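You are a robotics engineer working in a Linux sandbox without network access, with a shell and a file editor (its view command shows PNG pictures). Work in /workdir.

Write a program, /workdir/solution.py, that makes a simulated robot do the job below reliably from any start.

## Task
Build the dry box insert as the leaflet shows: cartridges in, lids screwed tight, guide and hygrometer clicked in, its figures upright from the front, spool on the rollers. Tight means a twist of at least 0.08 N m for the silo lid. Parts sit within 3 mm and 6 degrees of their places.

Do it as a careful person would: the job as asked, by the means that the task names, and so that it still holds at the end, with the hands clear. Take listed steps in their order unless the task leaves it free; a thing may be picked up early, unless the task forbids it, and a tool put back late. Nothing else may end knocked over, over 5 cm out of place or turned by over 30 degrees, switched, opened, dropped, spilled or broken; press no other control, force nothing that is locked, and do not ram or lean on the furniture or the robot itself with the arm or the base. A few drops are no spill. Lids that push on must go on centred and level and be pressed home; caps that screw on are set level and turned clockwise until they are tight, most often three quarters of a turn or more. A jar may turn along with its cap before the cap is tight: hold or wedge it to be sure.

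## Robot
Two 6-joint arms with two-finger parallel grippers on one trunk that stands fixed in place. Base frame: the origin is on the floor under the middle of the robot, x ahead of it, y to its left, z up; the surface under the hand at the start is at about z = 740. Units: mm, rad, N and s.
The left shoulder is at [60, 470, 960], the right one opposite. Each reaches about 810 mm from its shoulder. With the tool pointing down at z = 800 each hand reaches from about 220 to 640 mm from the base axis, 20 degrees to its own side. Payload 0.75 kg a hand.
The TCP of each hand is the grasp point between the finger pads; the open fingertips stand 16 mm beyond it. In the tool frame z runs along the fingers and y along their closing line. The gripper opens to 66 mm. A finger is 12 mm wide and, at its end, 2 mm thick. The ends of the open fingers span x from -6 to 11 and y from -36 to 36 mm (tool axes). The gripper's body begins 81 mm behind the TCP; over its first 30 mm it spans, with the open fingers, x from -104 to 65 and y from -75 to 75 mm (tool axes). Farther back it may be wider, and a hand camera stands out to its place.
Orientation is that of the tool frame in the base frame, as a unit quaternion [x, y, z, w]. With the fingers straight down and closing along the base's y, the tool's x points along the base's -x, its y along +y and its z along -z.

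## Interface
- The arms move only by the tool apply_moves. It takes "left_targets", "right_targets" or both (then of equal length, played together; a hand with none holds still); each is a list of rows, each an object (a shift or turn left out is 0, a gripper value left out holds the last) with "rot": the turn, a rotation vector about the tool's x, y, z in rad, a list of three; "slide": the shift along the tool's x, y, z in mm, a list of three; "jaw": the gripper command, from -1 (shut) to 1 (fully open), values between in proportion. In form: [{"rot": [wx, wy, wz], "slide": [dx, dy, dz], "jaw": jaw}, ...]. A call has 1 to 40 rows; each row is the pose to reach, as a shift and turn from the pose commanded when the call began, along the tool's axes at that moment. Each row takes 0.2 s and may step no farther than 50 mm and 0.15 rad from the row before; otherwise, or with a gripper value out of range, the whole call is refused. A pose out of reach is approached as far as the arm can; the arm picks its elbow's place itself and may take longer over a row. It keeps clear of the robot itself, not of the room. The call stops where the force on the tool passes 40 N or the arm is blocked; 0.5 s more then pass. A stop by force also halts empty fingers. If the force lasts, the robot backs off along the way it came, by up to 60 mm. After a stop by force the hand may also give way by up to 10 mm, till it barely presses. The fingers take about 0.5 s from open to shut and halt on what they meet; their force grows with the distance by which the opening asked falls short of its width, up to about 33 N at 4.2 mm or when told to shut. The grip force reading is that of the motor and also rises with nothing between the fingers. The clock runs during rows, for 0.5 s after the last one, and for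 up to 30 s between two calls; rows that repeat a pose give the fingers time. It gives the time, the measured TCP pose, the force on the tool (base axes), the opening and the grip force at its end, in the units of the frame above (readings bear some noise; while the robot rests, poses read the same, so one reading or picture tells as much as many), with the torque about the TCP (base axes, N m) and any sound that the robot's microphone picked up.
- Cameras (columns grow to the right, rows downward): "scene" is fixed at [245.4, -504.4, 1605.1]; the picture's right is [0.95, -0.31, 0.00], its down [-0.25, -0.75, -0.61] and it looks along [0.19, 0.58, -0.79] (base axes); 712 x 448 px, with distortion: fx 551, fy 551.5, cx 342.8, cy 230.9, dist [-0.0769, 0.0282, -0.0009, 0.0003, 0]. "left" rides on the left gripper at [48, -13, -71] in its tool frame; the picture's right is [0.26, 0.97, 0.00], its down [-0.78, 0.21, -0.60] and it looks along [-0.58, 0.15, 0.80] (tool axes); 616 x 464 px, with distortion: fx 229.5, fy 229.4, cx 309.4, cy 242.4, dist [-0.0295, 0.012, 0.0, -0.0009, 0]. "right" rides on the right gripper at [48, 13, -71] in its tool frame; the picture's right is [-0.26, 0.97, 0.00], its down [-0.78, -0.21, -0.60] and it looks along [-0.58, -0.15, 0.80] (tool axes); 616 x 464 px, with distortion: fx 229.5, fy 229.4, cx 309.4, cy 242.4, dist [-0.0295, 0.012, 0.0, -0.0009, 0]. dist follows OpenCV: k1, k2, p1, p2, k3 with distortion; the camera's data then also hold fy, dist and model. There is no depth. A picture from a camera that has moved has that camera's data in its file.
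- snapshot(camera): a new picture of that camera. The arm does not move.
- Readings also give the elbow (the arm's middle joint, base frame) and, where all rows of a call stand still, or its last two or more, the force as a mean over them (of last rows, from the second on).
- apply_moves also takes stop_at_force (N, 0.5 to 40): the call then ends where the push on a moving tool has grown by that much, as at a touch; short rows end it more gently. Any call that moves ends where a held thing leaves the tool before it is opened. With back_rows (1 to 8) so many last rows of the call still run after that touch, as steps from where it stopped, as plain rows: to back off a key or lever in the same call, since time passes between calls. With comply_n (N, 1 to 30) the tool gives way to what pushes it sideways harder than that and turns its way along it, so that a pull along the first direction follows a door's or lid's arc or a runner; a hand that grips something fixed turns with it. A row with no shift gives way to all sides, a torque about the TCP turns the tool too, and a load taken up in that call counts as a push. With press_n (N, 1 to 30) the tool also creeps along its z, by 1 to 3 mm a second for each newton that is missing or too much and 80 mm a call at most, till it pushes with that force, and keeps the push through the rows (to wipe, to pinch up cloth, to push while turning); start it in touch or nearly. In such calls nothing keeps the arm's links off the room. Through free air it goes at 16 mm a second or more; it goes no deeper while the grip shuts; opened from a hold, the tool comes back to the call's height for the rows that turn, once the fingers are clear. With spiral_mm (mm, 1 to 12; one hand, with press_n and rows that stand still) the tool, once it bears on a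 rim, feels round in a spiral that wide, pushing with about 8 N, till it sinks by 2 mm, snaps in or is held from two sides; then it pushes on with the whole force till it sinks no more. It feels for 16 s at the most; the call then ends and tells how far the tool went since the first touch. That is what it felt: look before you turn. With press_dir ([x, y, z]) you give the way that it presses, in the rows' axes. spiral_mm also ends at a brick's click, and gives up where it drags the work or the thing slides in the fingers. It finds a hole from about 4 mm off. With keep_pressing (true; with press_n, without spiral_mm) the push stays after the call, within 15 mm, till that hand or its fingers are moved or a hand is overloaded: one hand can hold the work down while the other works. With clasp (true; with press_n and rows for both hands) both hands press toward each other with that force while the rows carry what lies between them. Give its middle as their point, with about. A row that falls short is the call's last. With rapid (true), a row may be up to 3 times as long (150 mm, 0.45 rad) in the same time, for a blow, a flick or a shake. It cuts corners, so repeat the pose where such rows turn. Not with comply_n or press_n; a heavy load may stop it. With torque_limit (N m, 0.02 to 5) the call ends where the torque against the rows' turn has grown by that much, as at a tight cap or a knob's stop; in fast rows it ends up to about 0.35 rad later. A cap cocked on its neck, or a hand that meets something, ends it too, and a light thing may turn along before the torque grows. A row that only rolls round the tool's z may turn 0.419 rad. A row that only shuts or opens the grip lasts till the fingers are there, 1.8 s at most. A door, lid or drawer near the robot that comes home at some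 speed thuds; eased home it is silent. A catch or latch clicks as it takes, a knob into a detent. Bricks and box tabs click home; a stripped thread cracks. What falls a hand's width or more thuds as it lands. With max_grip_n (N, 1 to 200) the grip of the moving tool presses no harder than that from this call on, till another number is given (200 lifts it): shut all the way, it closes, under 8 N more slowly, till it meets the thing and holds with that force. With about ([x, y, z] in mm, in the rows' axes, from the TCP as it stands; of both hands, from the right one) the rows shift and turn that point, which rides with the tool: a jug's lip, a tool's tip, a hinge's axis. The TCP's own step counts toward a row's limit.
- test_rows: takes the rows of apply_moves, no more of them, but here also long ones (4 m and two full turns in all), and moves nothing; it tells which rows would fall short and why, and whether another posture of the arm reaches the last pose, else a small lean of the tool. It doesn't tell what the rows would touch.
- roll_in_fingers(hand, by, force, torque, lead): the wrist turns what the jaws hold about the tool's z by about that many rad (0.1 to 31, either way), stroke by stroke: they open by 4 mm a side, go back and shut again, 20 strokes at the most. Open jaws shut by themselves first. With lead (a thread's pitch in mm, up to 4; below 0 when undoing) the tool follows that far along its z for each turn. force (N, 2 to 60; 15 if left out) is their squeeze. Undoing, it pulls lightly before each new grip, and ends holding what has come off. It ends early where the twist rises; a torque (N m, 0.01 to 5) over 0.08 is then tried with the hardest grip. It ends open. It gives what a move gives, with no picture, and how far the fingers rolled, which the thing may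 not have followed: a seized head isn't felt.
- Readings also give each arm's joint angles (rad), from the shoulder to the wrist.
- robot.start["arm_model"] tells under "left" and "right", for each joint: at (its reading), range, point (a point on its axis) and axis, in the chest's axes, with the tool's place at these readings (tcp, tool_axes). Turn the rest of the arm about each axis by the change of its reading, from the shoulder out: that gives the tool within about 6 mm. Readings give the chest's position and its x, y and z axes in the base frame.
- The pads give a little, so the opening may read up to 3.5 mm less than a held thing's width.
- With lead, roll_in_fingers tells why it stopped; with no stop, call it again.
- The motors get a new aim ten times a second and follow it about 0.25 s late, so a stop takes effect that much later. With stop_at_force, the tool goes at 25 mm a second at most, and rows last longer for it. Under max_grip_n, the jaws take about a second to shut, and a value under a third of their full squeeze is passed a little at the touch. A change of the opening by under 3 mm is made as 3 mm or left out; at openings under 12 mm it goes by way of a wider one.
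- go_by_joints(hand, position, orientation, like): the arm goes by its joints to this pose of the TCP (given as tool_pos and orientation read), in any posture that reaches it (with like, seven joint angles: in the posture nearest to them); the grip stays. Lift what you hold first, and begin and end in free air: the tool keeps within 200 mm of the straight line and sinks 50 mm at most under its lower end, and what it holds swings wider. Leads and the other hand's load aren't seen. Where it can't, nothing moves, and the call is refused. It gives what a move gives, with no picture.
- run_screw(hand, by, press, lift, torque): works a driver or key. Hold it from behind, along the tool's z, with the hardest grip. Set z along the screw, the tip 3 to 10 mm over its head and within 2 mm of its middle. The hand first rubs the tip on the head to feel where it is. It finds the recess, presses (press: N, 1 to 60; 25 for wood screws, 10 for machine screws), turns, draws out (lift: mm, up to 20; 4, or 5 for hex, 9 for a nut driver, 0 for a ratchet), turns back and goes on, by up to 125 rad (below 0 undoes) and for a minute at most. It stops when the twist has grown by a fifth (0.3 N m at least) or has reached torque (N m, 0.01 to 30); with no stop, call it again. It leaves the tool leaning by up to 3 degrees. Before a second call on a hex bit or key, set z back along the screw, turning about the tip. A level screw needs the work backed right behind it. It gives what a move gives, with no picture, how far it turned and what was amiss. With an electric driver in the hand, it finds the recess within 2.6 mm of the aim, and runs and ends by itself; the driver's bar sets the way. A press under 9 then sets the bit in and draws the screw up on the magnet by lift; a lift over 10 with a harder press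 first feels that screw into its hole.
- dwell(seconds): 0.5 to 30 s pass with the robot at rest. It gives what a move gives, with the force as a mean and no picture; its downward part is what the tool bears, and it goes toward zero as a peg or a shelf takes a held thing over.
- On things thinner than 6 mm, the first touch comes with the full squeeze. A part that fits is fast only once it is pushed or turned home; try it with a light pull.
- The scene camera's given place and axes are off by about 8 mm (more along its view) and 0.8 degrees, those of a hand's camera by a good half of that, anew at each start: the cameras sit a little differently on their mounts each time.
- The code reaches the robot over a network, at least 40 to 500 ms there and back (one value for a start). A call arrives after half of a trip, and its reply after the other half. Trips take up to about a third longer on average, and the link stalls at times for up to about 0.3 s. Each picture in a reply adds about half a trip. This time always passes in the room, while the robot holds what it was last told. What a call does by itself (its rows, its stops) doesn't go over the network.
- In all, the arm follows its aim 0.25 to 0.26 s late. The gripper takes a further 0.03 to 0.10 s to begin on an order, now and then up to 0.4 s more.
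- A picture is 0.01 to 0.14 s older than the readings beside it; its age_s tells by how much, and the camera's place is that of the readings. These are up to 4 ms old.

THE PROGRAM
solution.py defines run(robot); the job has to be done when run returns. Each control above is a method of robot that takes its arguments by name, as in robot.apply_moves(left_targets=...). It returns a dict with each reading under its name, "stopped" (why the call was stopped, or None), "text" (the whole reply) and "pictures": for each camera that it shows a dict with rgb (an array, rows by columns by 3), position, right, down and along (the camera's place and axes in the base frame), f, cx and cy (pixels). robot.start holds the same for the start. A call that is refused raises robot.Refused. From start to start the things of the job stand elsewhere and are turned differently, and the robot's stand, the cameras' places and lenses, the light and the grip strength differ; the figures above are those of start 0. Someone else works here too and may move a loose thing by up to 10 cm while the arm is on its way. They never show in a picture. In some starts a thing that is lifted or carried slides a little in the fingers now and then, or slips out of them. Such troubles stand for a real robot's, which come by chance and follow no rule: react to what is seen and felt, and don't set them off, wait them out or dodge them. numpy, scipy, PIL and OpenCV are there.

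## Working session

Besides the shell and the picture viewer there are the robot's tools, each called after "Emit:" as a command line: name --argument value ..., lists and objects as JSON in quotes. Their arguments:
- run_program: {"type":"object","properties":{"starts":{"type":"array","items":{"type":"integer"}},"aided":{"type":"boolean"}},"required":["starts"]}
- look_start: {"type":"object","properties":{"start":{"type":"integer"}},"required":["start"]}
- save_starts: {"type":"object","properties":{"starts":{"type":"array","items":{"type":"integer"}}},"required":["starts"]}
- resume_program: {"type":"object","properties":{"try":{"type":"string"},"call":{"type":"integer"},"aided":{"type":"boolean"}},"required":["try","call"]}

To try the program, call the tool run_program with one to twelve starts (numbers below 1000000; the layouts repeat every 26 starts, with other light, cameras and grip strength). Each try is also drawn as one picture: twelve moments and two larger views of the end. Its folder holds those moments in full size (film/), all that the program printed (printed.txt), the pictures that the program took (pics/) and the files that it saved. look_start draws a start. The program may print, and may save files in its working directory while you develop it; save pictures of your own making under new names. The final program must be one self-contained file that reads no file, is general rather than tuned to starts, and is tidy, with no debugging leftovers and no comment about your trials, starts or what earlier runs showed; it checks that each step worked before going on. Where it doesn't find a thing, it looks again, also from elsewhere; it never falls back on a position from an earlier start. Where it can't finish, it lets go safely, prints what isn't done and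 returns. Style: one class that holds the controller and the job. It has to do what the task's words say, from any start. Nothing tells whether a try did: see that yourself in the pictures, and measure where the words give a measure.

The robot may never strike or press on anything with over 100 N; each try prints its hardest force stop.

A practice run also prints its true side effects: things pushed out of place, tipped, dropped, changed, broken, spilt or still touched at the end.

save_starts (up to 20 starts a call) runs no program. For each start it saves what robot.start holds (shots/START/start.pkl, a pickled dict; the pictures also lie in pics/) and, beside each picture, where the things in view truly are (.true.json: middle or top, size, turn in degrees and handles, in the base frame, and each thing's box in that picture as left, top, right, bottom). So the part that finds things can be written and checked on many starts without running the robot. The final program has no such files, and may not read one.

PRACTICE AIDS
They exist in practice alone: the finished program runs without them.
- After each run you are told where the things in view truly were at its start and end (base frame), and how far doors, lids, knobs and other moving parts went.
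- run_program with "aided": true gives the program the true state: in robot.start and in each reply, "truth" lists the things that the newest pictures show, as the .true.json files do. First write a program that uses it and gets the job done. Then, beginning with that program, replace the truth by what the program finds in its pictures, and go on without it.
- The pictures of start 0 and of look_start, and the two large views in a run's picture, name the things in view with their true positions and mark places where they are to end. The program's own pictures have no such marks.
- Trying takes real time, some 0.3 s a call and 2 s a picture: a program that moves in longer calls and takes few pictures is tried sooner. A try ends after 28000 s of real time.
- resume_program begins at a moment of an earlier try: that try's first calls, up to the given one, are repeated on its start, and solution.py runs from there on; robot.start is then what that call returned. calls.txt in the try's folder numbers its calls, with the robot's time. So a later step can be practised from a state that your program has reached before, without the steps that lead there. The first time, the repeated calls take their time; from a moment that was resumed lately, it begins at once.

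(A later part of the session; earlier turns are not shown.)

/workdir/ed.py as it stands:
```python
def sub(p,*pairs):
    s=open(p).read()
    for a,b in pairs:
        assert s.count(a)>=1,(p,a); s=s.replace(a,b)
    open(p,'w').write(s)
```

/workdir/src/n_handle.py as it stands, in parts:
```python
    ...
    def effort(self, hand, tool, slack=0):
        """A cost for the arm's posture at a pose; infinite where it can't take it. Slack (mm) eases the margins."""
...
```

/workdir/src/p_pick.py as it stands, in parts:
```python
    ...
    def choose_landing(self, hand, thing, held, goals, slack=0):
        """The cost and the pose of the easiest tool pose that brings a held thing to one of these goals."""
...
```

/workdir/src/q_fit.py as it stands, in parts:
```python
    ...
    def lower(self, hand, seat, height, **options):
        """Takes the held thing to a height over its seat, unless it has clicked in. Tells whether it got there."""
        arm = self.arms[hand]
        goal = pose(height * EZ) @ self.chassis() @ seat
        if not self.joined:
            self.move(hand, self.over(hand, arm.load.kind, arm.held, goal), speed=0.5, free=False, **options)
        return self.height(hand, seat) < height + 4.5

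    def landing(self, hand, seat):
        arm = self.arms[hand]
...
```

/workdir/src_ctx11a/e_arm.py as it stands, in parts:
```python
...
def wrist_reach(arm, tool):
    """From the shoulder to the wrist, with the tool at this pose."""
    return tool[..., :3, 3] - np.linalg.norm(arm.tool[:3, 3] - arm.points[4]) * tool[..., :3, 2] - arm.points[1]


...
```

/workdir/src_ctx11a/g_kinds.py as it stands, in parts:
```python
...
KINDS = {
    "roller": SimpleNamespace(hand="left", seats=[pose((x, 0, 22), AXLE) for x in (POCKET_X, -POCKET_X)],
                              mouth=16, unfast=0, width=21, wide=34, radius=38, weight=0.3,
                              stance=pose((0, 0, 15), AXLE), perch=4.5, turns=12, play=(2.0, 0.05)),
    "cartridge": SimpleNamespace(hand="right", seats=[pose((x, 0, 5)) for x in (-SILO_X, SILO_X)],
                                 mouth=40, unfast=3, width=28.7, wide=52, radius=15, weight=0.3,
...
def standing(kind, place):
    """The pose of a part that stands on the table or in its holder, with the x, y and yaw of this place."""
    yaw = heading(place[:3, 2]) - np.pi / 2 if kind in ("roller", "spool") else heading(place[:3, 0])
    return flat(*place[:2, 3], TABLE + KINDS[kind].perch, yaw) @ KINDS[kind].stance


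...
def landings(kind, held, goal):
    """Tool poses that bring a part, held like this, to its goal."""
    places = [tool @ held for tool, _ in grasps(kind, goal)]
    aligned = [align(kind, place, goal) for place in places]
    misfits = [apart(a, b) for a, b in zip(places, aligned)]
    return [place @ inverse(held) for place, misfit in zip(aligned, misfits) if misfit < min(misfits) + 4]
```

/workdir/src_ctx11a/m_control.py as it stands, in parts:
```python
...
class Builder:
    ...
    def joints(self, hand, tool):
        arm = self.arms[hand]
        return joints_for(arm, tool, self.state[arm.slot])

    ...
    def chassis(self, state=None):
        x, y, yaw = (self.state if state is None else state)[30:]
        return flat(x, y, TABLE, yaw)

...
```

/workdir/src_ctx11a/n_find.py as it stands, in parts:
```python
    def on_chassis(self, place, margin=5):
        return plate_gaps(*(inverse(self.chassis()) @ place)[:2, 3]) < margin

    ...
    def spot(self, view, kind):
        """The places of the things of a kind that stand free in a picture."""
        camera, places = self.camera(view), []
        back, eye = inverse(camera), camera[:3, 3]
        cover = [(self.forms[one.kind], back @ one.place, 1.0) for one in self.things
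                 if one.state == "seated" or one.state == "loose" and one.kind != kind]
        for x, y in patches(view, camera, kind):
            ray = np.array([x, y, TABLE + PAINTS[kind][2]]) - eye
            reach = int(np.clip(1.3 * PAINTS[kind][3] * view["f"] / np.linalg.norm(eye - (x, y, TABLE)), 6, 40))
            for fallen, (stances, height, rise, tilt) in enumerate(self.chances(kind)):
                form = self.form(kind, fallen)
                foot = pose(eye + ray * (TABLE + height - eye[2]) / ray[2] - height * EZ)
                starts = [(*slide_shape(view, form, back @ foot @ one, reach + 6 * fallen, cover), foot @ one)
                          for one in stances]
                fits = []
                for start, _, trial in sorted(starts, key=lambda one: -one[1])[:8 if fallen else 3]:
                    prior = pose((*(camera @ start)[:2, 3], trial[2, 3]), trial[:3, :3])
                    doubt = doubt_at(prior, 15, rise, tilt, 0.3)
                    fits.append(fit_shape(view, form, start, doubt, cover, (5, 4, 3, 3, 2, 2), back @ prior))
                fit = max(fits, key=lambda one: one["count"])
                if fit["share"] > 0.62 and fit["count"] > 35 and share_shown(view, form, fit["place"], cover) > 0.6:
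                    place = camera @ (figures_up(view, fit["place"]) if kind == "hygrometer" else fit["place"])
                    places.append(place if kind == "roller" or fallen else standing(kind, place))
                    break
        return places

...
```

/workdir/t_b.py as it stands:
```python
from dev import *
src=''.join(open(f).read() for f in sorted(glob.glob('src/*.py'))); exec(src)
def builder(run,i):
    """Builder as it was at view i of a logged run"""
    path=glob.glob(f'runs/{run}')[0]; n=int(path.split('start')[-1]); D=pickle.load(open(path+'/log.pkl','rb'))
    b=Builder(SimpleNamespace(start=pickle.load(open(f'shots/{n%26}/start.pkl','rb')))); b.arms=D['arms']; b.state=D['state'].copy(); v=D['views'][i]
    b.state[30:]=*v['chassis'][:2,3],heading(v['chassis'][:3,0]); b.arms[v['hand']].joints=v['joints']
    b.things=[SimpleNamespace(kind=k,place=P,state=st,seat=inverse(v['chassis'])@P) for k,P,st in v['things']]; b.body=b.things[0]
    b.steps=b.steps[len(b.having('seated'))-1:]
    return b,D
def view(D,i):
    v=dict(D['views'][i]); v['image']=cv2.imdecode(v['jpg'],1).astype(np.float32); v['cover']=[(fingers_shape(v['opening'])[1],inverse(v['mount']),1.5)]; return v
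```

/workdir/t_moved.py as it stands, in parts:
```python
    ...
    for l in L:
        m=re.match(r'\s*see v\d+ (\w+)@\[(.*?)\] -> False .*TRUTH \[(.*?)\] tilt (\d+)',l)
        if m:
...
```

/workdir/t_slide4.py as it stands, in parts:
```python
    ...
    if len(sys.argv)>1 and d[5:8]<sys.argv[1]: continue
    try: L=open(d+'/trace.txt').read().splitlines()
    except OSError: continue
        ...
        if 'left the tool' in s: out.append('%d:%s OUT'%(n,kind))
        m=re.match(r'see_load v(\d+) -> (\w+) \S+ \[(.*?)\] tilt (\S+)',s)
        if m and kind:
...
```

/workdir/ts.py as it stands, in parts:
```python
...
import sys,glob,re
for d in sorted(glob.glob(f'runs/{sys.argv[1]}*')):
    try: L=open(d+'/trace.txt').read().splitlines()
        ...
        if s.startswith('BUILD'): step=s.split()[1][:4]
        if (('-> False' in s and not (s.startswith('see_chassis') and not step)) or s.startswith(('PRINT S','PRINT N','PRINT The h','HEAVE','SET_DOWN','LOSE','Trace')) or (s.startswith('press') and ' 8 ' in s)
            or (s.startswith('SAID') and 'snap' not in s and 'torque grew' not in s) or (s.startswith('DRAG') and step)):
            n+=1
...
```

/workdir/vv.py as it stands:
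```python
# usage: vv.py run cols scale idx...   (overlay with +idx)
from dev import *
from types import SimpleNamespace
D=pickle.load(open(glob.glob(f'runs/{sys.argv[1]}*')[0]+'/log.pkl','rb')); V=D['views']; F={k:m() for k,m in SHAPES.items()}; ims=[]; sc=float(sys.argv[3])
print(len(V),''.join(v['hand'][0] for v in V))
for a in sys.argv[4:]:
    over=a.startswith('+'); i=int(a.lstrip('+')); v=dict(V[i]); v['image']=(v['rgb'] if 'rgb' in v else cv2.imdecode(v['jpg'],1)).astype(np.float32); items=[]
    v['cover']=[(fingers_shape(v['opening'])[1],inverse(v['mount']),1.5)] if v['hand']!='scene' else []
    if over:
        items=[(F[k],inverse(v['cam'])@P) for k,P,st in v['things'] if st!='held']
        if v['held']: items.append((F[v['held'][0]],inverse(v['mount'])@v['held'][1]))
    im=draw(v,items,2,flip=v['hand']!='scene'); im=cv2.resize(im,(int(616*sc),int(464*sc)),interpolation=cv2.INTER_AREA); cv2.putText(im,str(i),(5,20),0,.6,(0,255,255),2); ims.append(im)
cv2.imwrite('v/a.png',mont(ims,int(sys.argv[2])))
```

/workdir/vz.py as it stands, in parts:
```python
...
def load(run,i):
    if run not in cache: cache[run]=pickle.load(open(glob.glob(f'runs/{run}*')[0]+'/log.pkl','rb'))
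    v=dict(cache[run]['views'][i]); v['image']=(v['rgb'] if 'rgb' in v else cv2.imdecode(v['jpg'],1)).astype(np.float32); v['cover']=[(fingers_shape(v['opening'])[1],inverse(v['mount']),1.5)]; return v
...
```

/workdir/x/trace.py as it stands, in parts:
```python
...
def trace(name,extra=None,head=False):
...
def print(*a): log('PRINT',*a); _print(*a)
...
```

View /workdir/v/a.png

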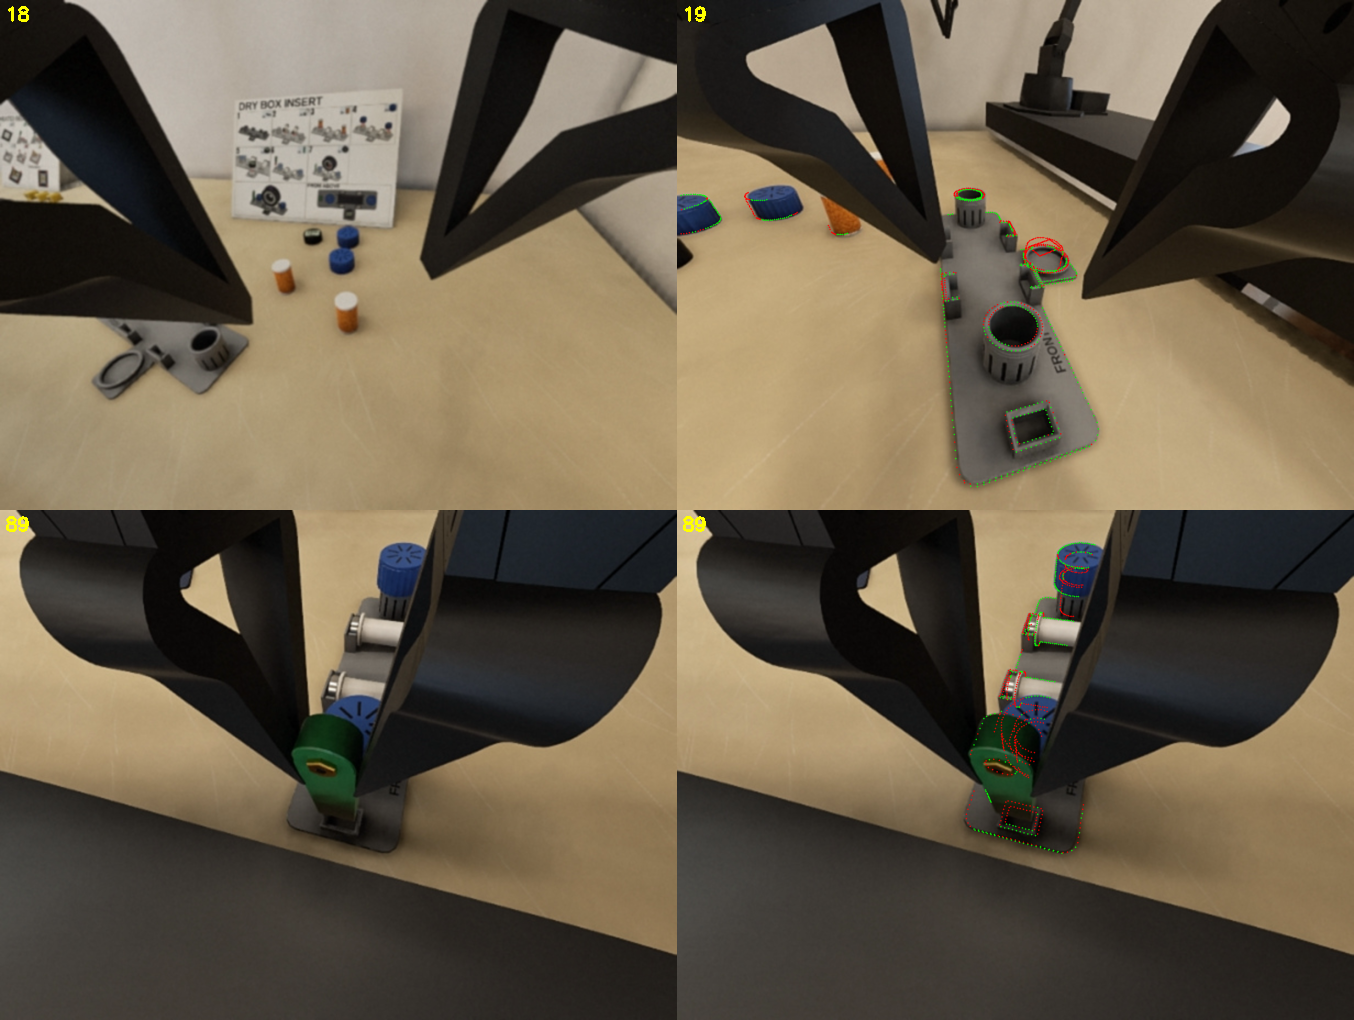

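```bash
cd /workdir && cat > t_x.py <<'EOF'
from t_b import *
np.set_printoptions(precision=3,suppress=True,linewidth=200)
b,D=builder('042_start1019',24)
v=D['views'][24]; held=v['held'][1]; seat=KINDS['roller'].seats[0]; arm=b.arms['left']
th=[t for t in b.things if t.state=='held'][0]
for sl in (0,8):
    c,tool=b.choose_landing('left',th,held,[b.chassis()@seat],sl); j=b.joints('left',tool)
    print(sl,c,tool[:3,2],j,np.linalg.norm(wrist_reach(arm,tool)))
for tool in landings('roller',held,b.chassis()@seat):
    j=b.joints('left',tool); print(tool[:3,2],j,np.linalg.norm(wrist_reach(arm,tool)),b.effort('left',tool),b.effort('left',tool,8))
for m in D['moves']:
    if 62<m['call']<73: print(m['call'],m['joints'],m['aim'],m['err'])
EOF
python3 t_x.py
```

```text
0 13.255670483103485 [ 0.242 -0.243 -0.939] [ 1.009  1.02   0.949 -0.104  0.8   -1.232] 563.8663214057706
8 12.593909238259748 [ 0.115 -0.132 -0.985] [ 0.993  1.205  0.542 -0.03   1.187 -1.293] 596.6783679300282
[ 0.015  0.017 -1.   ] [ 0.985  1.267  0.406 -0.027  1.441  1.838] 631.7795786041761 inf inf
[ 0.146 -0.097 -0.985] [ 1.     1.216  0.519 -0.077  1.211  1.87 ] 597.7950276490902 inf inf
[-0.115  0.132 -0.985] [0.971 1.272 0.406 0.015 1.605 1.82 ] 665.8596006805163 inf inf
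[ 0.272 -0.208 -0.939] [ 1.016  1.025  0.938 -0.162  0.822  1.954] 565.0478281876101 2.0808703170560587 2.0808703170560587
[-0.242  0.243 -0.939] [0.96  1.285 0.406 0.054 1.762 1.81 ] 699.0607268758097 inf inf
[-0.015 -0.017 -1.   ] [ 0.979  1.267  0.406  0.017  1.429 -1.314] 630.7230891469334 inf inf
[-0.146  0.097 -0.985] [ 0.966  1.272  0.406  0.058  1.595 -1.325] 664.8572679996989 inf inf
[ 0.115 -0.132 -0.985] [ 0.993  1.205  0.542 -0.03   1.187 -1.293] 596.6783679300282 inf 7.563413581411688
[-0.272  0.208 -0.939] [ 0.954  1.285  0.406  0.096  1.752 -1.327] 698.1060655780195 inf inf
[ 0.242 -0.243 -0.939] [ 1.009  1.02   0.949 -0.104  0.8   -1.232] 563.8663214057706 0.8507189048073022 0.8507189048073022
63 [ 0.675  0.558  1.712 -0.01   0.819  0.096] [ 0.674  0.521  1.703 -0.011  0.819  0.097] [ 0.865 -0.165 -1.163]
65 [ 0.991  1.148  0.489 -0.026  1.3   -1.297] [ 0.994  1.134  0.482 -0.023  1.297 -1.303] [ 0.245  0.455 -0.799]
67 [ 0.993  1.175  0.52  -0.028  1.245 -1.299] [ 0.995  1.168  0.513 -0.03   1.242 -1.303] [-0.586  0.614 -0.599]
69 [ 0.992  1.204  0.497 -0.031  1.223 -1.304] [ 0.989  1.196  0.496 -0.03   1.222 -1.303] [ 2.545 -2.494  4.685]
72 [ 0.992  1.152  0.357 -0.033  1.374 -1.285] [ 0.993  1.109  0.343 -0.034  1.376 -1.288] [ 2.564 -5.809 18.679]
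```

```bash
cd /workdir && cat > t_e.py <<'EOF'
from ed import sub
sub('src/q_fit.py',
 ('''        arm = self.arms[hand]
        tool = self.choose_landing(hand, arm.load, arm.held, [self.chassis() @ seat], slack=8)[1]
        if tool is None:
            raise RuntimeError(f"the {arm.load.kind} can't reach its seat as it is held")
        return tool
''','''        arm = self.arms[hand]
        for slack in (0, 4, 8):
            tool = self.choose_landing(hand, arm.load, arm.held, [self.chassis() @ seat], slack)[1]
            if tool is not None:
                return tool
        raise RuntimeError(f"the {arm.load.kind} can't reach its seat as it is held")
'''))
sub('src/n_find.py',
 ('''                    places.append(place if kind == "roller" or fallen else standing(kind, place))
''','''                    # Only a mishap brings a free part onto the chassis, whose bare ring looks like the hygrometer.
                    if self.setbacks or not self.on_chassis(place):
                        places.append(place if kind == "roller" or fallen else standing(kind, place))
'''))
EOF
python3 t_e.py && python3 build.py x/trace.py
```

```text
2005 lines
```

Emit:
run_program --starts '[1024,1025,1026,1027,1028,1029,1030,1031,1032,1033,1034,1035]' --aided true

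```text
start 1024: the program ran to its end; ended at 673 s after 340 calls; force stops 0; side effects: none; picture: runs/043_start1024/film.png
truly, at the start (base frame, mm): insert chassis middle [528.0, -32.0, 762.0], turned -8.0 degrees; spool roller middle [411.0, 173.0, 760.0], turned 17.0 degrees; spool roller middle [440.0, 123.0, 760.0], turned 19.0 degrees; desiccant cartridge middle [489.0, -287.0, 767.0], turned -117.0 degrees; desiccant cartridge middle [415.0, -302.0, 767.0], turned -111.0 degrees; sample spool middle [624.0, 230.0, 815.0], turned -123.0 degrees; silo lid middle [638.0, -314.0, 754.0], turned -102.0 degrees; silo lid middle [691.0, -391.0, 754.0], turned -62.0 degrees; hygrometer middle [599.0, -235.0, 750.0], turned -61.0 degrees; filament guide middle [396.0, 223.0, 785.0], turned -73.0 degrees; roller rest middle [412.0, 168.0, 750.0], turned -73.0 degrees; spool chock middle [624.0, 230.0, 752.0], turned -123.0 degrees
truly, at the end (base frame, mm): insert chassis middle [335.0, -31.0, 762.0], turned -39.0 degrees; sample spool middle [367.0, -21.0, 832.0], turned 141.0 degrees; silo lid middle [443.0, -84.0, 790.0], turned -34.0 degrees; roller rest middle [412.0, 170.0, 750.0], turned -73.0 degrees
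The insert is built.

start 1025: the program ran to its end; ended at 731 s after 320 calls; force stops 0; side effects: none; picture: runs/043_start1025/film.png
truly, at the start (base frame, mm): insert chassis middle [536.0, 27.0, 762.0], turned -167.0 degrees; spool roller middle [420.0, 265.0, 760.0], turned 13.0 degrees; spool roller middle [432.0, 211.0, 760.0], turned 13.0 degrees; desiccant cartridge middle [477.0, -111.0, 767.0], turned -58.0 degrees; desiccant cartridge middle [372.0, -140.0, 767.0], turned -81.0 degrees; sample spool middle [616.0, 279.0, 815.0], turned -101.0 degrees; silo lid middle [472.0, -202.0, 754.0], turned -95.0 degrees; silo lid middle [528.0, -298.0, 754.0], turned -59.0 degrees; hygrometer middle [698.0, -214.0, 750.0], turned 47.0 degrees; filament guide middle [409.0, 316.0, 785.0], turned -77.0 degrees; roller rest middle [421.0, 259.0, 750.0], turned -77.0 degrees; spool chock middle [616.0, 279.0, 752.0], turned -101.0 degrees
truly, at the end (base frame, mm): insert chassis middle [342.0, -26.0, 762.0], turned -41.0 degrees; spool roller middle [343.0, 9.0, 762.0], turned -131.0 degrees; spool roller middle [405.0, -44.0, 762.0], turned -131.0 degrees; sample spool middle [374.0, -17.0, 832.0], turned 139.0 degrees; silo lid middle [299.0, 47.0, 790.0], turned 47.0 degrees; silo lid middle [449.0, -82.0, 790.0], turned -131.0 degrees; hygrometer middle [330.0, -69.0, 755.0], turned -40.0 degrees; filament guide middle [263.0, 78.0, 786.0], turned -40.0 degrees; roller rest middle [419.0, 263.0, 750.0], turned -77.0 degrees
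The insert is built.

start 1026: the program ran to its end; ended at 643 s after 311 calls; force stops 0; side effects: none; picture: runs/043_start1026/film.png
truly, at the start (base frame, mm): insert chassis middle [536.0, -56.0, 762.0], turned 176.0 degrees; spool roller middle [400.0, 168.0, 760.0], turned 24.0 degrees; spool roller middle [422.0, 117.0, 760.0], turned 24.0 degrees; desiccant cartridge middle [565.0, -177.0, 767.0], turned -63.0 degrees; desiccant cartridge middle [443.0, -298.0, 767.0], turned 63.0 degrees; sample spool middle [612.0, 237.0, 815.0], turned -53.0 degrees; silo lid middle [539.0, -264.0, 754.0], turned 78.0 degrees; silo lid middle [625.0, -383.0, 754.0], turned -116.0 degrees; hygrometer middle [635.0, -196.0, 750.0], turned -91.0 degrees; filament guide middle [378.0, 215.0, 785.0], turned -66.0 degrees; roller rest middle [402.0, 162.0, 750.0], turned -66.0 degrees; spool chock middle [612.0, 237.0, 752.0], turned -53.0 degrees
truly, at the end (base frame, mm): insert chassis middle [335.0, -47.0, 762.0], turned -35.0 degrees; spool roller middle [333.0, -13.0, 762.0], turned -125.0 degrees; spool roller middle [399.0, -60.0, 762.0], turned -125.0 degrees; sample spool middle [366.0, -36.0, 832.0], turned 145.0 degrees; silo lid middle [285.0, 21.0, 790.0], turned -150.0 degrees; silo lid middle [447.0, -93.0, 790.0], turned 167.0 degrees; hygrometer middle [327.0, -91.0, 755.0], turned -36.0 degrees; filament guide middle [247.0, 49.0, 786.0], turned -35.0 degrees; roller rest middle [401.0, 165.0, 750.0], turned -66.0 degrees
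The insert is built.

start 1027: the program ran to its end; ended at 705 s after 348 calls; force stops 0; side effects: none; picture: runs/043_start1027/film.png
truly, at the start (base frame, mm): insert chassis middle [417.0, 109.0, 762.0], turned -166.0 degrees; spool roller middle [460.0, 346.0, 760.0], turned -36.0 degrees; spool roller middle [428.0, 301.0, 760.0], turned -36.0 degrees; desiccant cartridge middle [464.0, -23.0, 767.0], turned 1.0 degrees; desiccant cartridge middle [466.0, -223.0, 767.0], turned -89.0 degrees; sample spool middle [601.0, 322.0, 815.0], turned -91.0 degrees; silo lid middle [634.0, -144.0, 754.0], turned -93.0 degrees; silo lid middle [530.0, -199.0, 754.0], turned -49.0 degrees; hygrometer middle [560.0, -87.0, 750.0], turned -63.0 degrees; filament guide middle [490.0, 389.0, 785.0], turned -126.0 degrees; roller rest middle [456.0, 341.0, 750.0], turned -126.0 degrees
truly, at the end (base frame, mm): insert chassis middle [349.0, -34.0, 762.0], turned -32.0 degrees; spool roller middle [345.0, 1.0, 762.0], turned -122.0 degrees; spool roller middle [414.0, -43.0, 762.0], turned -122.0 degrees; sample spool middle [379.0, -21.0, 832.0], turned 148.0 degrees; silo lid middle [463.0, -73.0, 790.0], turned -105.0 degrees; silo lid middle [295.0, 31.0, 790.0], turned 102.0 degrees; hygrometer middle [343.0, -79.0, 755.0], turned -32.0 degrees; filament guide middle [256.0, 56.0, 786.0], turned 148.0 degrees; roller rest middle [456.0, 345.0, 750.0], turned -126.0 degrees; spool chock middle [601.0, 322.0, 752.0], turned -91.0 degrees
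The insert is built.

start 1028: the program ran to its end; ended at 718 s after 326 calls; force stops 0; side effects: none; picture: runs/043_start1028/film.png
truly, at the start (base frame, mm): insert chassis middle [527.0, 32.0, 762.0], turned 71.0 degrees; spool roller middle [433.0, 326.0, 760.0], turned 21.0 degrees; spool roller middle [453.0, 275.0, 760.0], turned 21.0 degrees; desiccant cartridge middle [382.0, -165.0, 767.0], turned -64.0 degrees; desiccant cartridge middle [442.0, -268.0, 767.0], turned -166.0 degrees; sample spool middle [692.0, 284.0, 815.0], turned -100.0 degrees; silo lid middle [577.0, -197.0, 754.0], turned -92.0 degrees; silo lid middle [536.0, -307.0, 754.0], turned 88.0 degrees; hygrometer middle [698.0, -253.0, 750.0], turned -93.0 degrees; filament guide middle [414.0, 375.0, 785.0], turned -69.0 degrees; roller rest middle [435.0, 321.0, 750.0], turned -69.0 degrees
truly, at the end (base frame, mm): insert chassis middle [341.0, -24.0, 762.0], turned -38.0 degrees; spool roller middle [341.0, 11.0, 762.0], turned -128.0 degrees; sample spool middle [372.0, -15.0, 832.0], turned 142.0 degrees; silo lid middle [294.0, 47.0, 790.0], turned -121.0 degrees; hygrometer middle [331.0, -68.0, 755.0], turned -38.0 degrees; filament guide middle [257.0, 75.0, 786.0], turned -37.0 degrees; roller rest middle [434.0, 324.0, 750.0], turned -69.0 degrees
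The insert is built.

start 1029: the program ran to its end; ended at 655 s after 340 calls; force stops 0; side effects: none; picture: runs/043_start1029/film.png
truly, at the start (base frame, mm): insert chassis middle [536.0, -36.0, 762.0], turned 166.0 degrees; spool roller middle [400.0, 296.0, 760.0], turned 3.0 degrees; spool roller middle [409.0, 210.0, 757.0], turned 142.0 degrees; desiccant cartridge middle [435.0, -222.0, 767.0], turned -54.0 degrees; desiccant cartridge middle [494.0, -204.0, 767.0], turned 97.0 degrees; sample spool middle [617.0, 326.0, 815.0], turned -56.0 degrees; silo lid middle [580.0, -198.0, 754.0], turned -87.0 degrees; silo lid middle [553.0, -336.0, 754.0], turned -92.0 degrees; hygrometer middle [679.0, -243.0, 750.0], turned -89.0 degrees; filament guide middle [397.0, 348.0, 785.0], turned -87.0 degrees; roller rest middle [400.0, 291.0, 750.0], turned -87.0 degrees; spool chock middle [617.0, 326.0, 752.0], turned -56.0 degrees
truly, at the end (base frame, mm): insert chassis middle [345.0, -37.0, 762.0], turned -35.0 degrees; spool roller middle [342.0, -3.0, 762.0], turned -125.0 degrees; spool roller middle [409.0, -49.0, 762.0], turned 55.0 degrees; sample spool middle [376.0, -26.0, 832.0], turned 145.0 degrees; silo lid middle [456.0, -83.0, 790.0], turned -178.0 degrees; silo lid middle [295.0, 31.0, 790.0], turned 58.0 degrees; hygrometer middle [336.0, -82.0, 755.0], turned -35.0 degrees; filament guide middle [256.0, 58.0, 786.0], turned -35.0 degrees; roller rest middle [399.0, 291.0, 750.0], turned -87.0 degrees; spool chock middle [617.0, 325.0, 752.0], turned -56.0 degrees
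The insert is built.

start 1030: the program ran to its end; ended at 680 s after 335 calls; force stops 0; side effects: none; picture: runs/043_start1030/film.png
truly, at the start (base frame, mm): insert chassis middle [527.0, -140.0, 762.0], turned 180.0 degrees; spool roller middle [350.0, 160.0, 760.0], turned 40.0 degrees; spool roller middle [385.0, 118.0, 760.0], turned 40.0 degrees; desiccant cartridge middle [417.0, -249.0, 767.0], turned -74.0 degrees; desiccant cartridge middle [470.0, -264.0, 767.0], turned -71.0 degrees; sample spool middle [698.0, 121.0, 815.0], turned -118.0 degrees; silo lid middle [547.0, -261.0, 754.0], turned -95.0 degrees; silo lid middle [482.0, -349.0, 754.0], turned -153.0 degrees; hygrometer middle [695.0, -266.0, 750.0], turned -74.0 degrees; filament guide middle [317.0, 200.0, 785.0], turned -50.0 degrees; roller rest middle [354.0, 156.0, 750.0], turned -50.0 degrees
truly, at the end (base frame, mm): insert chassis middle [346.0, -65.0, 762.0], turned -33.0 degrees; spool roller middle [343.0, -30.0, 762.0], turned -123.0 degrees; spool roller middle [410.0, -74.0, 762.0], turned -123.0 degrees; sample spool middle [377.0, -52.0, 832.0], turned 147.0 degrees; silo lid middle [459.0, -107.0, 790.0], turned -170.0 degrees; silo lid middle [294.0, 2.0, 790.0], turned 13.0 degrees; filament guide middle [254.0, 27.0, 786.0], turned -32.0 degrees; roller rest middle [353.0, 157.0, 750.0], turned -50.0 degrees
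The insert is built.

start 1031: the program ran to its end; ended at 652 s after 337 calls; force stops 0; side effects: none; picture: runs/043_start1031/film.png
truly, at the start (base frame, mm): insert chassis middle [548.0, -5.0, 762.0], turned 26.0 degrees; spool roller middle [382.0, 238.0, 760.0], turned 7.0 degrees; spool roller middle [389.0, 183.0, 760.0], turned 7.0 degrees; desiccant cartridge middle [433.0, -218.0, 767.0], turned -80.0 degrees; desiccant cartridge middle [505.0, -231.0, 767.0], turned -3.0 degrees; sample spool middle [622.0, 211.0, 815.0], turned -71.0 degrees; silo lid middle [601.0, -224.0, 754.0], turned -164.0 degrees; silo lid middle [477.0, -323.0, 754.0], turned -125.0 degrees; hygrometer middle [729.0, -242.0, 750.0], turned 153.0 degrees; filament guide middle [376.0, 289.0, 785.0], turned -83.0 degrees; roller rest middle [383.0, 232.0, 750.0], turned -83.0 degrees; spool chock middle [622.0, 211.0, 752.0], turned -71.0 degrees
truly, at the end (base frame, mm): insert chassis middle [337.0, -36.0, 762.0], turned -37.0 degrees; spool roller middle [336.0, -1.0, 762.0], turned -127.0 degrees; spool roller middle [400.0, -50.0, 762.0], turned -127.0 degrees; sample spool middle [368.0, -25.0, 832.0], turned 143.0 degrees; silo lid middle [447.0, -85.0, 790.0], turned 178.0 degrees; silo lid middle [288.0, 34.0, 790.0], turned 38.0 degrees; filament guide middle [251.0, 62.0, 786.0], turned -38.0 degrees; roller rest middle [382.0, 233.0, 750.0], turned -83.0 degrees
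The insert is built.

start 1032: the program ran to its end; ended at 648 s after 327 calls; force stops 0; side effects: none; picture: runs/043_start1032/film.png
truly, at the start (base frame, mm): insert chassis middle [519.0, 17.0, 762.0], turned -33.0 degrees; spool roller middle [422.0, 260.0, 760.0], turned -7.0 degrees; spool roller middle [416.0, 206.0, 760.0], turned -7.0 degrees; desiccant cartridge middle [443.0, -200.0, 767.0], turned -54.0 degrees; desiccant cartridge middle [408.0, -269.0, 767.0], turned -96.0 degrees; sample spool middle [597.0, 342.0, 815.0], turned -121.0 degrees; silo lid middle [542.0, -164.0, 754.0], turned -108.0 degrees; silo lid middle [511.0, -321.0, 754.0], turned -86.0 degrees; hygrometer middle [704.0, -242.0, 750.0], turned -25.0 degrees; filament guide middle [428.0, 312.0, 785.0], turned -97.0 degrees; roller rest middle [422.0, 254.0, 750.0], turned -97.0 degrees
truly, at the end (base frame, mm): insert chassis middle [356.0, -26.0, 762.0], turned -32.0 degrees; spool roller middle [352.0, 9.0, 762.0], turned -122.0 degrees; sample spool middle [386.0, -12.0, 832.0], turned 148.0 degrees; silo lid middle [302.0, 40.0, 790.0], turned 63.0 degrees; hygrometer middle [350.0, -70.0, 755.0], turned -32.0 degrees; filament guide middle [262.0, 65.0, 786.0], turned -32.0 degrees; roller rest middle [421.0, 257.0, 750.0], turned -97.0 degrees; spool chock middle [596.0, 343.0, 752.0], turned -121.0 degrees
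The insert is built.

start 1033: the program ran to its end; ended at 682 s after 331 calls; force stops 0; side effects: none; picture: runs/043_start1033/film.png
truly, at the start (base frame, mm): insert chassis middle [537.0, -69.0, 762.0], turned -19.0 degrees; spool roller middle [503.0, 162.0, 760.0], turned -31.0 degrees; spool roller middle [475.0, 115.0, 760.0], turned -31.0 degrees; desiccant cartridge middle [466.0, -247.0, 767.0], turned -110.0 degrees; desiccant cartridge middle [363.0, -281.0, 767.0], turned -14.0 degrees; sample spool middle [676.0, 208.0, 815.0], turned -89.0 degrees; silo lid middle [554.0, -266.0, 754.0], turned -66.0 degrees; silo lid middle [561.0, -407.0, 754.0], turned 82.0 degrees; hygrometer middle [669.0, -232.0, 750.0], turned -163.0 degrees; filament guide middle [531.0, 207.0, 785.0], turned -121.0 degrees; roller rest middle [500.0, 157.0, 750.0], turned -121.0 degrees
truly, at the end (base frame, mm): insert chassis middle [345.0, -34.0, 762.0], turned -34.0 degrees; spool roller middle [342.0, 1.0, 762.0], turned -124.0 degrees; spool roller middle [409.0, -44.0, 762.0], turned -124.0 degrees; sample spool middle [375.0, -23.0, 832.0], turned 146.0 degrees; silo lid middle [293.0, 33.0, 790.0], turned 75.0 degrees; silo lid middle [458.0, -77.0, 790.0], turned 14.0 degrees; filament guide middle [254.0, 59.0, 786.0], turned 147.0 degrees
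The insert is built.

start 1034: the program ran to its end; ended at 766 s after 341 calls; force stops 0; side effects: none; picture: runs/043_start1034/film.png
truly, at the start (base frame, mm): insert chassis middle [531.0, -55.0, 762.0], turned -16.0 degrees; spool roller middle [440.0, 318.0, 760.0], turned 36.0 degrees; spool roller middle [472.0, 273.0, 760.0], turned 36.0 degrees; desiccant cartridge middle [449.0, -213.0, 767.0], turned -72.0 degrees; desiccant cartridge middle [451.0, -274.0, 767.0], turned -83.0 degrees; sample spool middle [626.0, 330.0, 815.0], turned -74.0 degrees; silo lid middle [579.0, -220.0, 754.0], turned -69.0 degrees; silo lid middle [567.0, -297.0, 754.0], turned -56.0 degrees; hygrometer middle [668.0, -241.0, 750.0], turned -47.0 degrees; filament guide middle [409.0, 360.0, 785.0], turned -54.0 degrees; roller rest middle [443.0, 313.0, 750.0], turned -54.0 degrees; spool chock middle [626.0, 330.0, 752.0], turned -74.0 degrees
truly, at the end (base frame, mm): insert chassis middle [341.0, -38.0, 762.0], turned -29.0 degrees; spool roller middle [406.0, -43.0, 762.0], turned -118.0 degrees; sample spool middle [370.0, -24.0, 832.0], turned 152.0 degrees; silo lid middle [457.0, -71.0, 790.0], turned -161.0 degrees; hygrometer middle [338.0, -83.0, 755.0], turned -29.0 degrees; roller rest middle [443.0, 314.0, 750.0], turned -54.0 degrees; spool chock middle [626.0, 330.0, 752.0], turned -74.0 degrees
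The insert is built.

start 1035: the program ran to its end; ended at 704 s after 334 calls; force stops 0; side effects: none; picture: runs/043_start1035/film.png
truly, at the start (base frame, mm): insert chassis middle [360.0, -64.0, 762.0], turned 19.0 degrees; spool roller middle [536.0, 227.0, 760.0], turned -2.0 degrees; spool roller middle [531.0, 151.0, 757.0], turned -78.0 degrees; desiccant cartridge middle [620.0, -170.0, 767.0], turned -93.0 degrees; desiccant cartridge middle [371.0, -261.0, 767.0], turned -48.0 degrees; sample spool middle [673.0, 118.0, 815.0], turned -68.0 degrees; silo lid middle [464.0, -277.0, 754.0], turned 104.0 degrees; silo lid middle [609.0, -436.0, 754.0], turned -83.0 degrees; hygrometer middle [692.0, -231.0, 750.0], turned 55.0 degrees; filament guide middle [538.0, 279.0, 785.0], turned -92.0 degrees; roller rest middle [536.0, 221.0, 750.0], turned -92.0 degrees
truly, at the end (base frame, mm): insert chassis middle [356.0, -67.0, 762.0], turned -14.0 degrees; spool roller middle [341.0, -35.0, 762.0], turned -104.0 degrees; spool roller middle [420.0, -54.0, 762.0], turned 76.0 degrees; sample spool middle [380.0, -46.0, 832.0], turned 166.0 degrees; silo lid middle [284.0, -22.0, 790.0], turned -107.0 degrees; silo lid middle [476.0, -68.0, 790.0], turned -127.0 degrees; filament guide middle [238.0, -11.0, 786.0], turned -12.0 degrees; roller rest middle [536.0, 221.0, 750.0], turned -92.0 degrees
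The insert is built.
```

```bash
cd /workdir && cat > ts2.py <<'EOF'
# usage: ts2.py runprefix -> worst END errors and only the unusual lines of each trace
import sys,glob,re,numpy as np
SEAT={'roller':[(40,0,22),(-40,0,22)],'lid':[(99,0,36),(-99,0,36)],'hygrometer':[(0,-68,5)],'guide':[(-146,0,5)],'spool':[(0,0,92)]}
for d in sorted(glob.glob(f'runs/{sys.argv[1]}*')):
    try: L=open(d+'/trace.txt').read().splitlines()
    except OSError: continue
    out=[]
    for l in L:
        if l.startswith('END') and l.split()[1] in SEAT:
            k=l.split()[1]; got=re.findall(r'TRUE\[([^\]]*)\] y(-?\d+)',l)
            e=[min(np.linalg.norm(np.array(p.split(),float)-s) for s in SEAT[k]) for p,y in got]
            a=[abs((float(y)+(90 if k in('roller','spool') else 0)+90)%180-90) if k!='hygrometer' else abs(float(y)) for p,y in got]
            out.append('%s %s%s%s'%(k[0],'/'.join('%.1f'%x for x in e) or '-','' if k=='lid' or not a else ' %d°'%max(a),' !!!' if e and (max(e)>2.3 or k!='lid' and max(a)>4) else ''))
    print('==',d[5:],'  '.join(out), '' if any('insert is built' in l for l in L) else 'NOT BUILT')
    step=''; n=0
    for i,l in enumerate(L):
        s=re.sub(r'\s+',' ',l.strip())
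        if s.startswith('BUILD'): step=s.split()[1][:4]
        odd=(s.startswith(('PRINT S','PRINT N','PRINT The h','Trace','TAKE_BACK')) or (s.startswith('see ') and '-> False' in s) or (s.startswith('sits') and 'False' in s) or (s.startswith('see_load') and 'False' in s)
             or (s.startswith('SAID') and not any(w in s for w in('snap','torque grew','first touch')) and 'short by 0.0 mm and 0.0' not in s) or (s.startswith(('DRAG','SEEK')) and step))
        if odd:
            n+=1
            if n<=int((sys.argv+[8])[2]): print('  ',step,s[:150])
EOF
python3 ts2.py 043; python3 t_slide4.py 043
```

```text
== 043_start1024 r 1.4/0.4 0°  l 0.6/0.3  h 0.8 0°  g 0.8 1°  s 0.9 0° 
== 043_start1025 r 0.7/1.1 0°  l 0.2/0.9  h 1.0 1°  g 0.5 1°  s 0.9 0° 
   spoo DRAG right [ 40. -34. 30.] 32 .. #266 t632
== 043_start1026 r 0.5/1.7 0°  l 0.5/0.7  h 0.4 1°  g 1.3 0°  s 0.6 0° 
   cart see v40 cartridge@[ 576. -169. 740.] -> False 0.04/4 TRUTH [571.0, -115.0, 767.0] tilt 0
== 043_start1027 r 0.7/1.4 0°  l 0.4/0.6  h 0.4 0°  g 0.9 0°  s 0.1 0° 
   cart see v37 cartridge@[ 468. -224. 741.] -> False 0.01/1 TRUTH [439.0, -306.0, 767.0] tilt 0
   spoo DRAG right [ 40. -34. 30.] 32 .. #295 t618
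== 043_start1028 r 0.6/1.3 0°  l 1.3/0.2  h 0.7 0°  g 0.8 1°  s 0.9 0° 
   roll see_load v30 -> False 0.49/57 [15.5 0. 7.1] tilt 89.7
== 043_start1029 r 1.0/0.8 0°  l 1.0/0.5  h 1.0 0°  g 0.2 0°  s 0.6 0° 
== 043_start1030 r 0.7/0.3 0°  l 0.7/1.0  h 0.6 0°  g 0.2 1°  s 0.9 0° 
   lid DRAG right [97. 2. 44.] 37 .. #174 t380
== 043_start1031 r 0.6/0.4 0°  l 0.2/1.0  h 0.2 1°  g 0.5 1°  s 0.6 0° 
== 043_start1032 r 0.7/0.1 0°  l 0.4/0.5  h 0.6 0°  g 0.6 0°  s 0.9 0° 
   cart see v34 cartridge@[ 408. -269. 740.] -> False 0.00/0 TRUTH [352.0, -221.0, 767.0] tilt 0
== 043_start1033 r 0.7/0.5 0°  l 0.5/0.5  h 0.7 0°  g 0.8 1°  s 1.1 0° 
   spoo DRAG right [ 40. -34. 30.] 32 .. #266 t573
== 043_start1034 r 0.3/0.8 1°  l 0.4/0.9  h 0.7 0°  g 1.5 1°  s 0.7 1° 
   hygr see v63 hygrometer@[ 665. -252. 741.] -> False 0.01/2 TRUTH [708.0, -153.0, 750.0] tilt 0
== 043_start1035 r 0.9/1.2 0°  l 0.8/1.4  h 0.2 1°  g 1.3 2°  s 0.9 0° 
   roll see_load v25 -> False 0.20/24 [-7.2 0. 4.8] tilt -89.3
   roll see_load v26 -> False 0.20/25 [-7.2 0. 4.8] tilt -89.3
   roll SEEK_CHASSIS left #77 t168
043_start1024 ['4:cartridge 4.0']
043_start1032 ['8:hygrometer 4.7']
043_start1035 ['1:roller 11.6(late)', '4:cartridge 11.3', '9:spool 7.3']
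```

```bash
cd /workdir && sed -n '/BUILD roller/,/BUILD lid/p' runs/043_start1035/trace.txt | cut -c1-200 | head -90;  python3 vv.py 043_start1035 3 0.8 +24 +25 +26 +27 +28 +29
```

```text
BUILD roller [40.  0. 22.]  #55 t105
 PICK left roller@[533. 153. 755.] [535. 145. 760.]  #55 t105
  see v22 roller@[533. 153. 755.] -> True 0.80/119 
  see v23 roller@[528. 152. 757.] -> True 0.79/143 
  see v24 roller@[528. 152. 758.] 2.00 0.03 -> True 0.75/132 
 pick  -> True  open 19.9 pitch 0
 HOVER left [40.  0. 22.]  #65 t124
  see_load v25 -> False 0.20/24 [-7.2  0.   4.8] tilt -89.3
  see_chassis v25 -> True 0.48/82 [-0.2  0.1 -0. ]
  see_load v26 -> False 0.20/25 [-7.2  0.   4.8] tilt -89.3
  see_chassis v26 -> True 0.55/96 [ 0.1  0.  -0.1]
 FAR left [ 9.3  2.1 11. ] at [418. -45. 776.]
 lower left [40.  0. 22.] 9 -> False  [ 9.4  2.  20. ] F[-7. 14. 13.]
 SAID the left tool went since the first touch: [2.3, 1.1, -0.5]
 press left 8 -> None  [51.  5. 42.] F[-1.  0. 10.]
 lower left [40.  0. 22.] 36 -> True  [-3.9 -3.3 36.7] F[  8. -12.  -4.]
 HOVER left [40.  0. 22.]  #74 t166
  see_load v27 -> True 0.61/71 [-5.2 -0.5 16.4] tilt -70.4
  see_chassis v27 -> False 0.33/59 [0. 0. 0.]
  SEEK_CHASSIS left  #77 t168
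   see_chassis v28 -> True 0.71/397 [ 5.2 -3.9 -0.7]
  see_load v29 -> True 0.78/84 [-4.9  0.4 18.3] tilt -65.5
  see_chassis v29 -> True 0.76/157 [-0.1 -0.4 -0. ]
  see_load v30 -> True 0.76/82 [-4.8  0.5 18.3] tilt -65.4
  see_chassis v30 -> True 0.58/123 [ 0.  -0.1  0. ]
 lower left [40.  0. 22.] 9 -> True  [-1.7  0.2  8.1] F[-5.  5.  2.]
 lower left [40.  0. 22.] 0 -> True  [-0.2  0.7 -0.8] F[-6.  7.  8.]
 SITS left roller@[422. -57. 761.] [40.  0. 22.] 0  #87 t191
  see_chassis v31 -> True 0.71/165 [-0.9  1.   0.1]
  see v31 roller@[421. -57. 762.] 3 0.10 (3 0.04) 0.58 -> True 0.81/100 [40. -1. 21.]
 sits  -> True   TRUE[40.5 -0.3 22. ] y89 t11
BUILD roller [-40.   0.  22.]  #88 t191
 PICK left roller@[533. 228. 761.] [525. 226. 766.]  #88 t191
  see v32 roller@[533. 228. 761.] -> True 0.88/121 
  see v33 roller@[534. 228. 760.] -> True 0.78/112 
  see v34 roller@[534. 228. 761.] 2.00 0.03 -> True 0.77/105 
 pick  -> True  open 20.6 pitch 20
 HOVER left [-40.   0.  22.]  #97 t204
  see_load v35 -> True 0.72/93 [-8.9  0.6  7.4] tilt 89.1
  see_chassis v35 -> True 0.52/154 [-0.3  0.6 -0. ]
  see_load v36 -> True 0.80/103 [-8.9  0.7  7.4] tilt 89.1
  see_chassis v36 -> True 0.51/148 [-0.  0.  0.]
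 lower left [-40.   0.  22.] 9 -> True  [-1.4  0.1  6.9] F[-2.  2.  2.]
 lower left [-40.   0.  22.] 0 -> True  [ 0.4 -0.4 -1.3] F[-2.  3.  6.]
 SITS left roller@[343. -41. 761.] [-40.   0.  22.] 0  #106 t223
  see_chassis v37 -> True 0.56/266 [-0.4  0.4 -0.1]
  see v37 roller@[342. -40. 762.] 3 0.10 (3 0.04) 0.58 -> True 0.83/142 [-40.  -1.  21.]
 sits  -> True   TRUE[-40.6  -0.   22. ] y-90 t24 TRUE[40.   0.8 22. ] y90 t10
BUILD cartridge [-99.   0.   5.]  #107 t223
 PICK right cartridge@[ 368. -261.  740.] [ 371. -259.  794.]  #107 t223
  see v38 cartridge@[ 368. -261.  740.] -> True 0.79/68 
  see v39 cartridge@[ 368. -261.  740.] -> True 0.91/81 
  see v40 cartridge@[ 368. -261.  740.] 2.00 0.03 -> True 0.82/74 
 pick  -> True  open 28.3 pitch 0
 HOVER right [-99.   0.   5.]  #117 t244
  see_load v41 -> True 0.80/59 [ 3.6 -0.  53.3] tilt -0.1
  see_chassis v41 -> True 0.74/268 [ 0.2 -0.1  0. ]
  see_load v42 -> True 0.75/56 [ 3.7 -0.  53.2] tilt -0.2
  see_chassis v42 -> True 0.71/254 [ 0. -0.  0.]
 lower right [-99.   0.   5.] 33 -> True  [-0.4 -0.4 32.3] F[0. 2. 2.]
 lower right [-99.   0.   5.] 3 -> True  [-0.7 -0.5  3.8] F[-1. -0. 10.]
 SITS right cartridge@[284. -29. 749.] [-99.   0.   5.] 3  #125 t259
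  see_chassis v43 -> True 0.67/313 [-0.1 -0.1  0. ]
  see v43 cartridge@[285. -28. 746.] 3 0.10 (3 0.04) 0.58 -> True 0.92/44 [-99.  -0.   5.]
 sits  -> True   TRUE[-99.6  -1.3   5. ] y-66 t0
BUILD cartridge [99.  0.  5.]  #126 t259
 PICK right cartridge@[ 618. -170.  740.] [ 618. -170.  795.]  #126 t259
  see v44 cartridge@[ 618. -170.  740.] -> True 0.98/92 
  see v45 cartridge@[ 618. -170.  740.] -> True 1.00/94 
  see v46 cartridge@[ 618. -170.  740.] 2.00 0.03 -> True 0.98/91 
 pick  -> True  open 28.3 pitch 20
 HOVER right [99.  0.  5.]  #135 t271
  see_load v47 -> True 1.00/77 [21.1 -0.  60.7] tilt -21.5
  see_chassis v47 -> True 0.70/269 [0.  0.2 0. ]
  see_load v48 -> True 0.99/76 [21.1 -0.  60.7] tilt -21.5
  see_chassis v48 -> True 0.65/221 [ 0.  0. -0.]
 lower right [99.  0.  5.] 33 -> True  [ 0.  -0.6 32.7] F[1. 0. 2.]
 lower right [99.  0.  5.] 3 -> True  [-0.8 -2.4 -0.6] F[4. 2. 5.]
 SITS right cartridge@[478. -70. 744.] [99.  0.  5.] 3  #143 t288
  see_chassis v49 -> True 0.65/247 [-0.1 -1.2 -0.3]
  see v49 cartridge@[478. -69. 746.] 3 0.10 (3 0.04) 0.58 -> True 0.90/46 [99. -0.  5.]
 sits  -> True   TRUE[98.7 -1.1  5. ] y-7 t0 TRUE[-98.6  -1.1   5. ] y-66 t0
BUILD lid [-99.   0.  36.]  #144 t288
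88 lllllllllllrrrrrrrrrrrllllllllllllllllrrrrrrrrrrrrrrrrrrrrrrrrrrrrrrrrrrrllllllllllrrrrr
```

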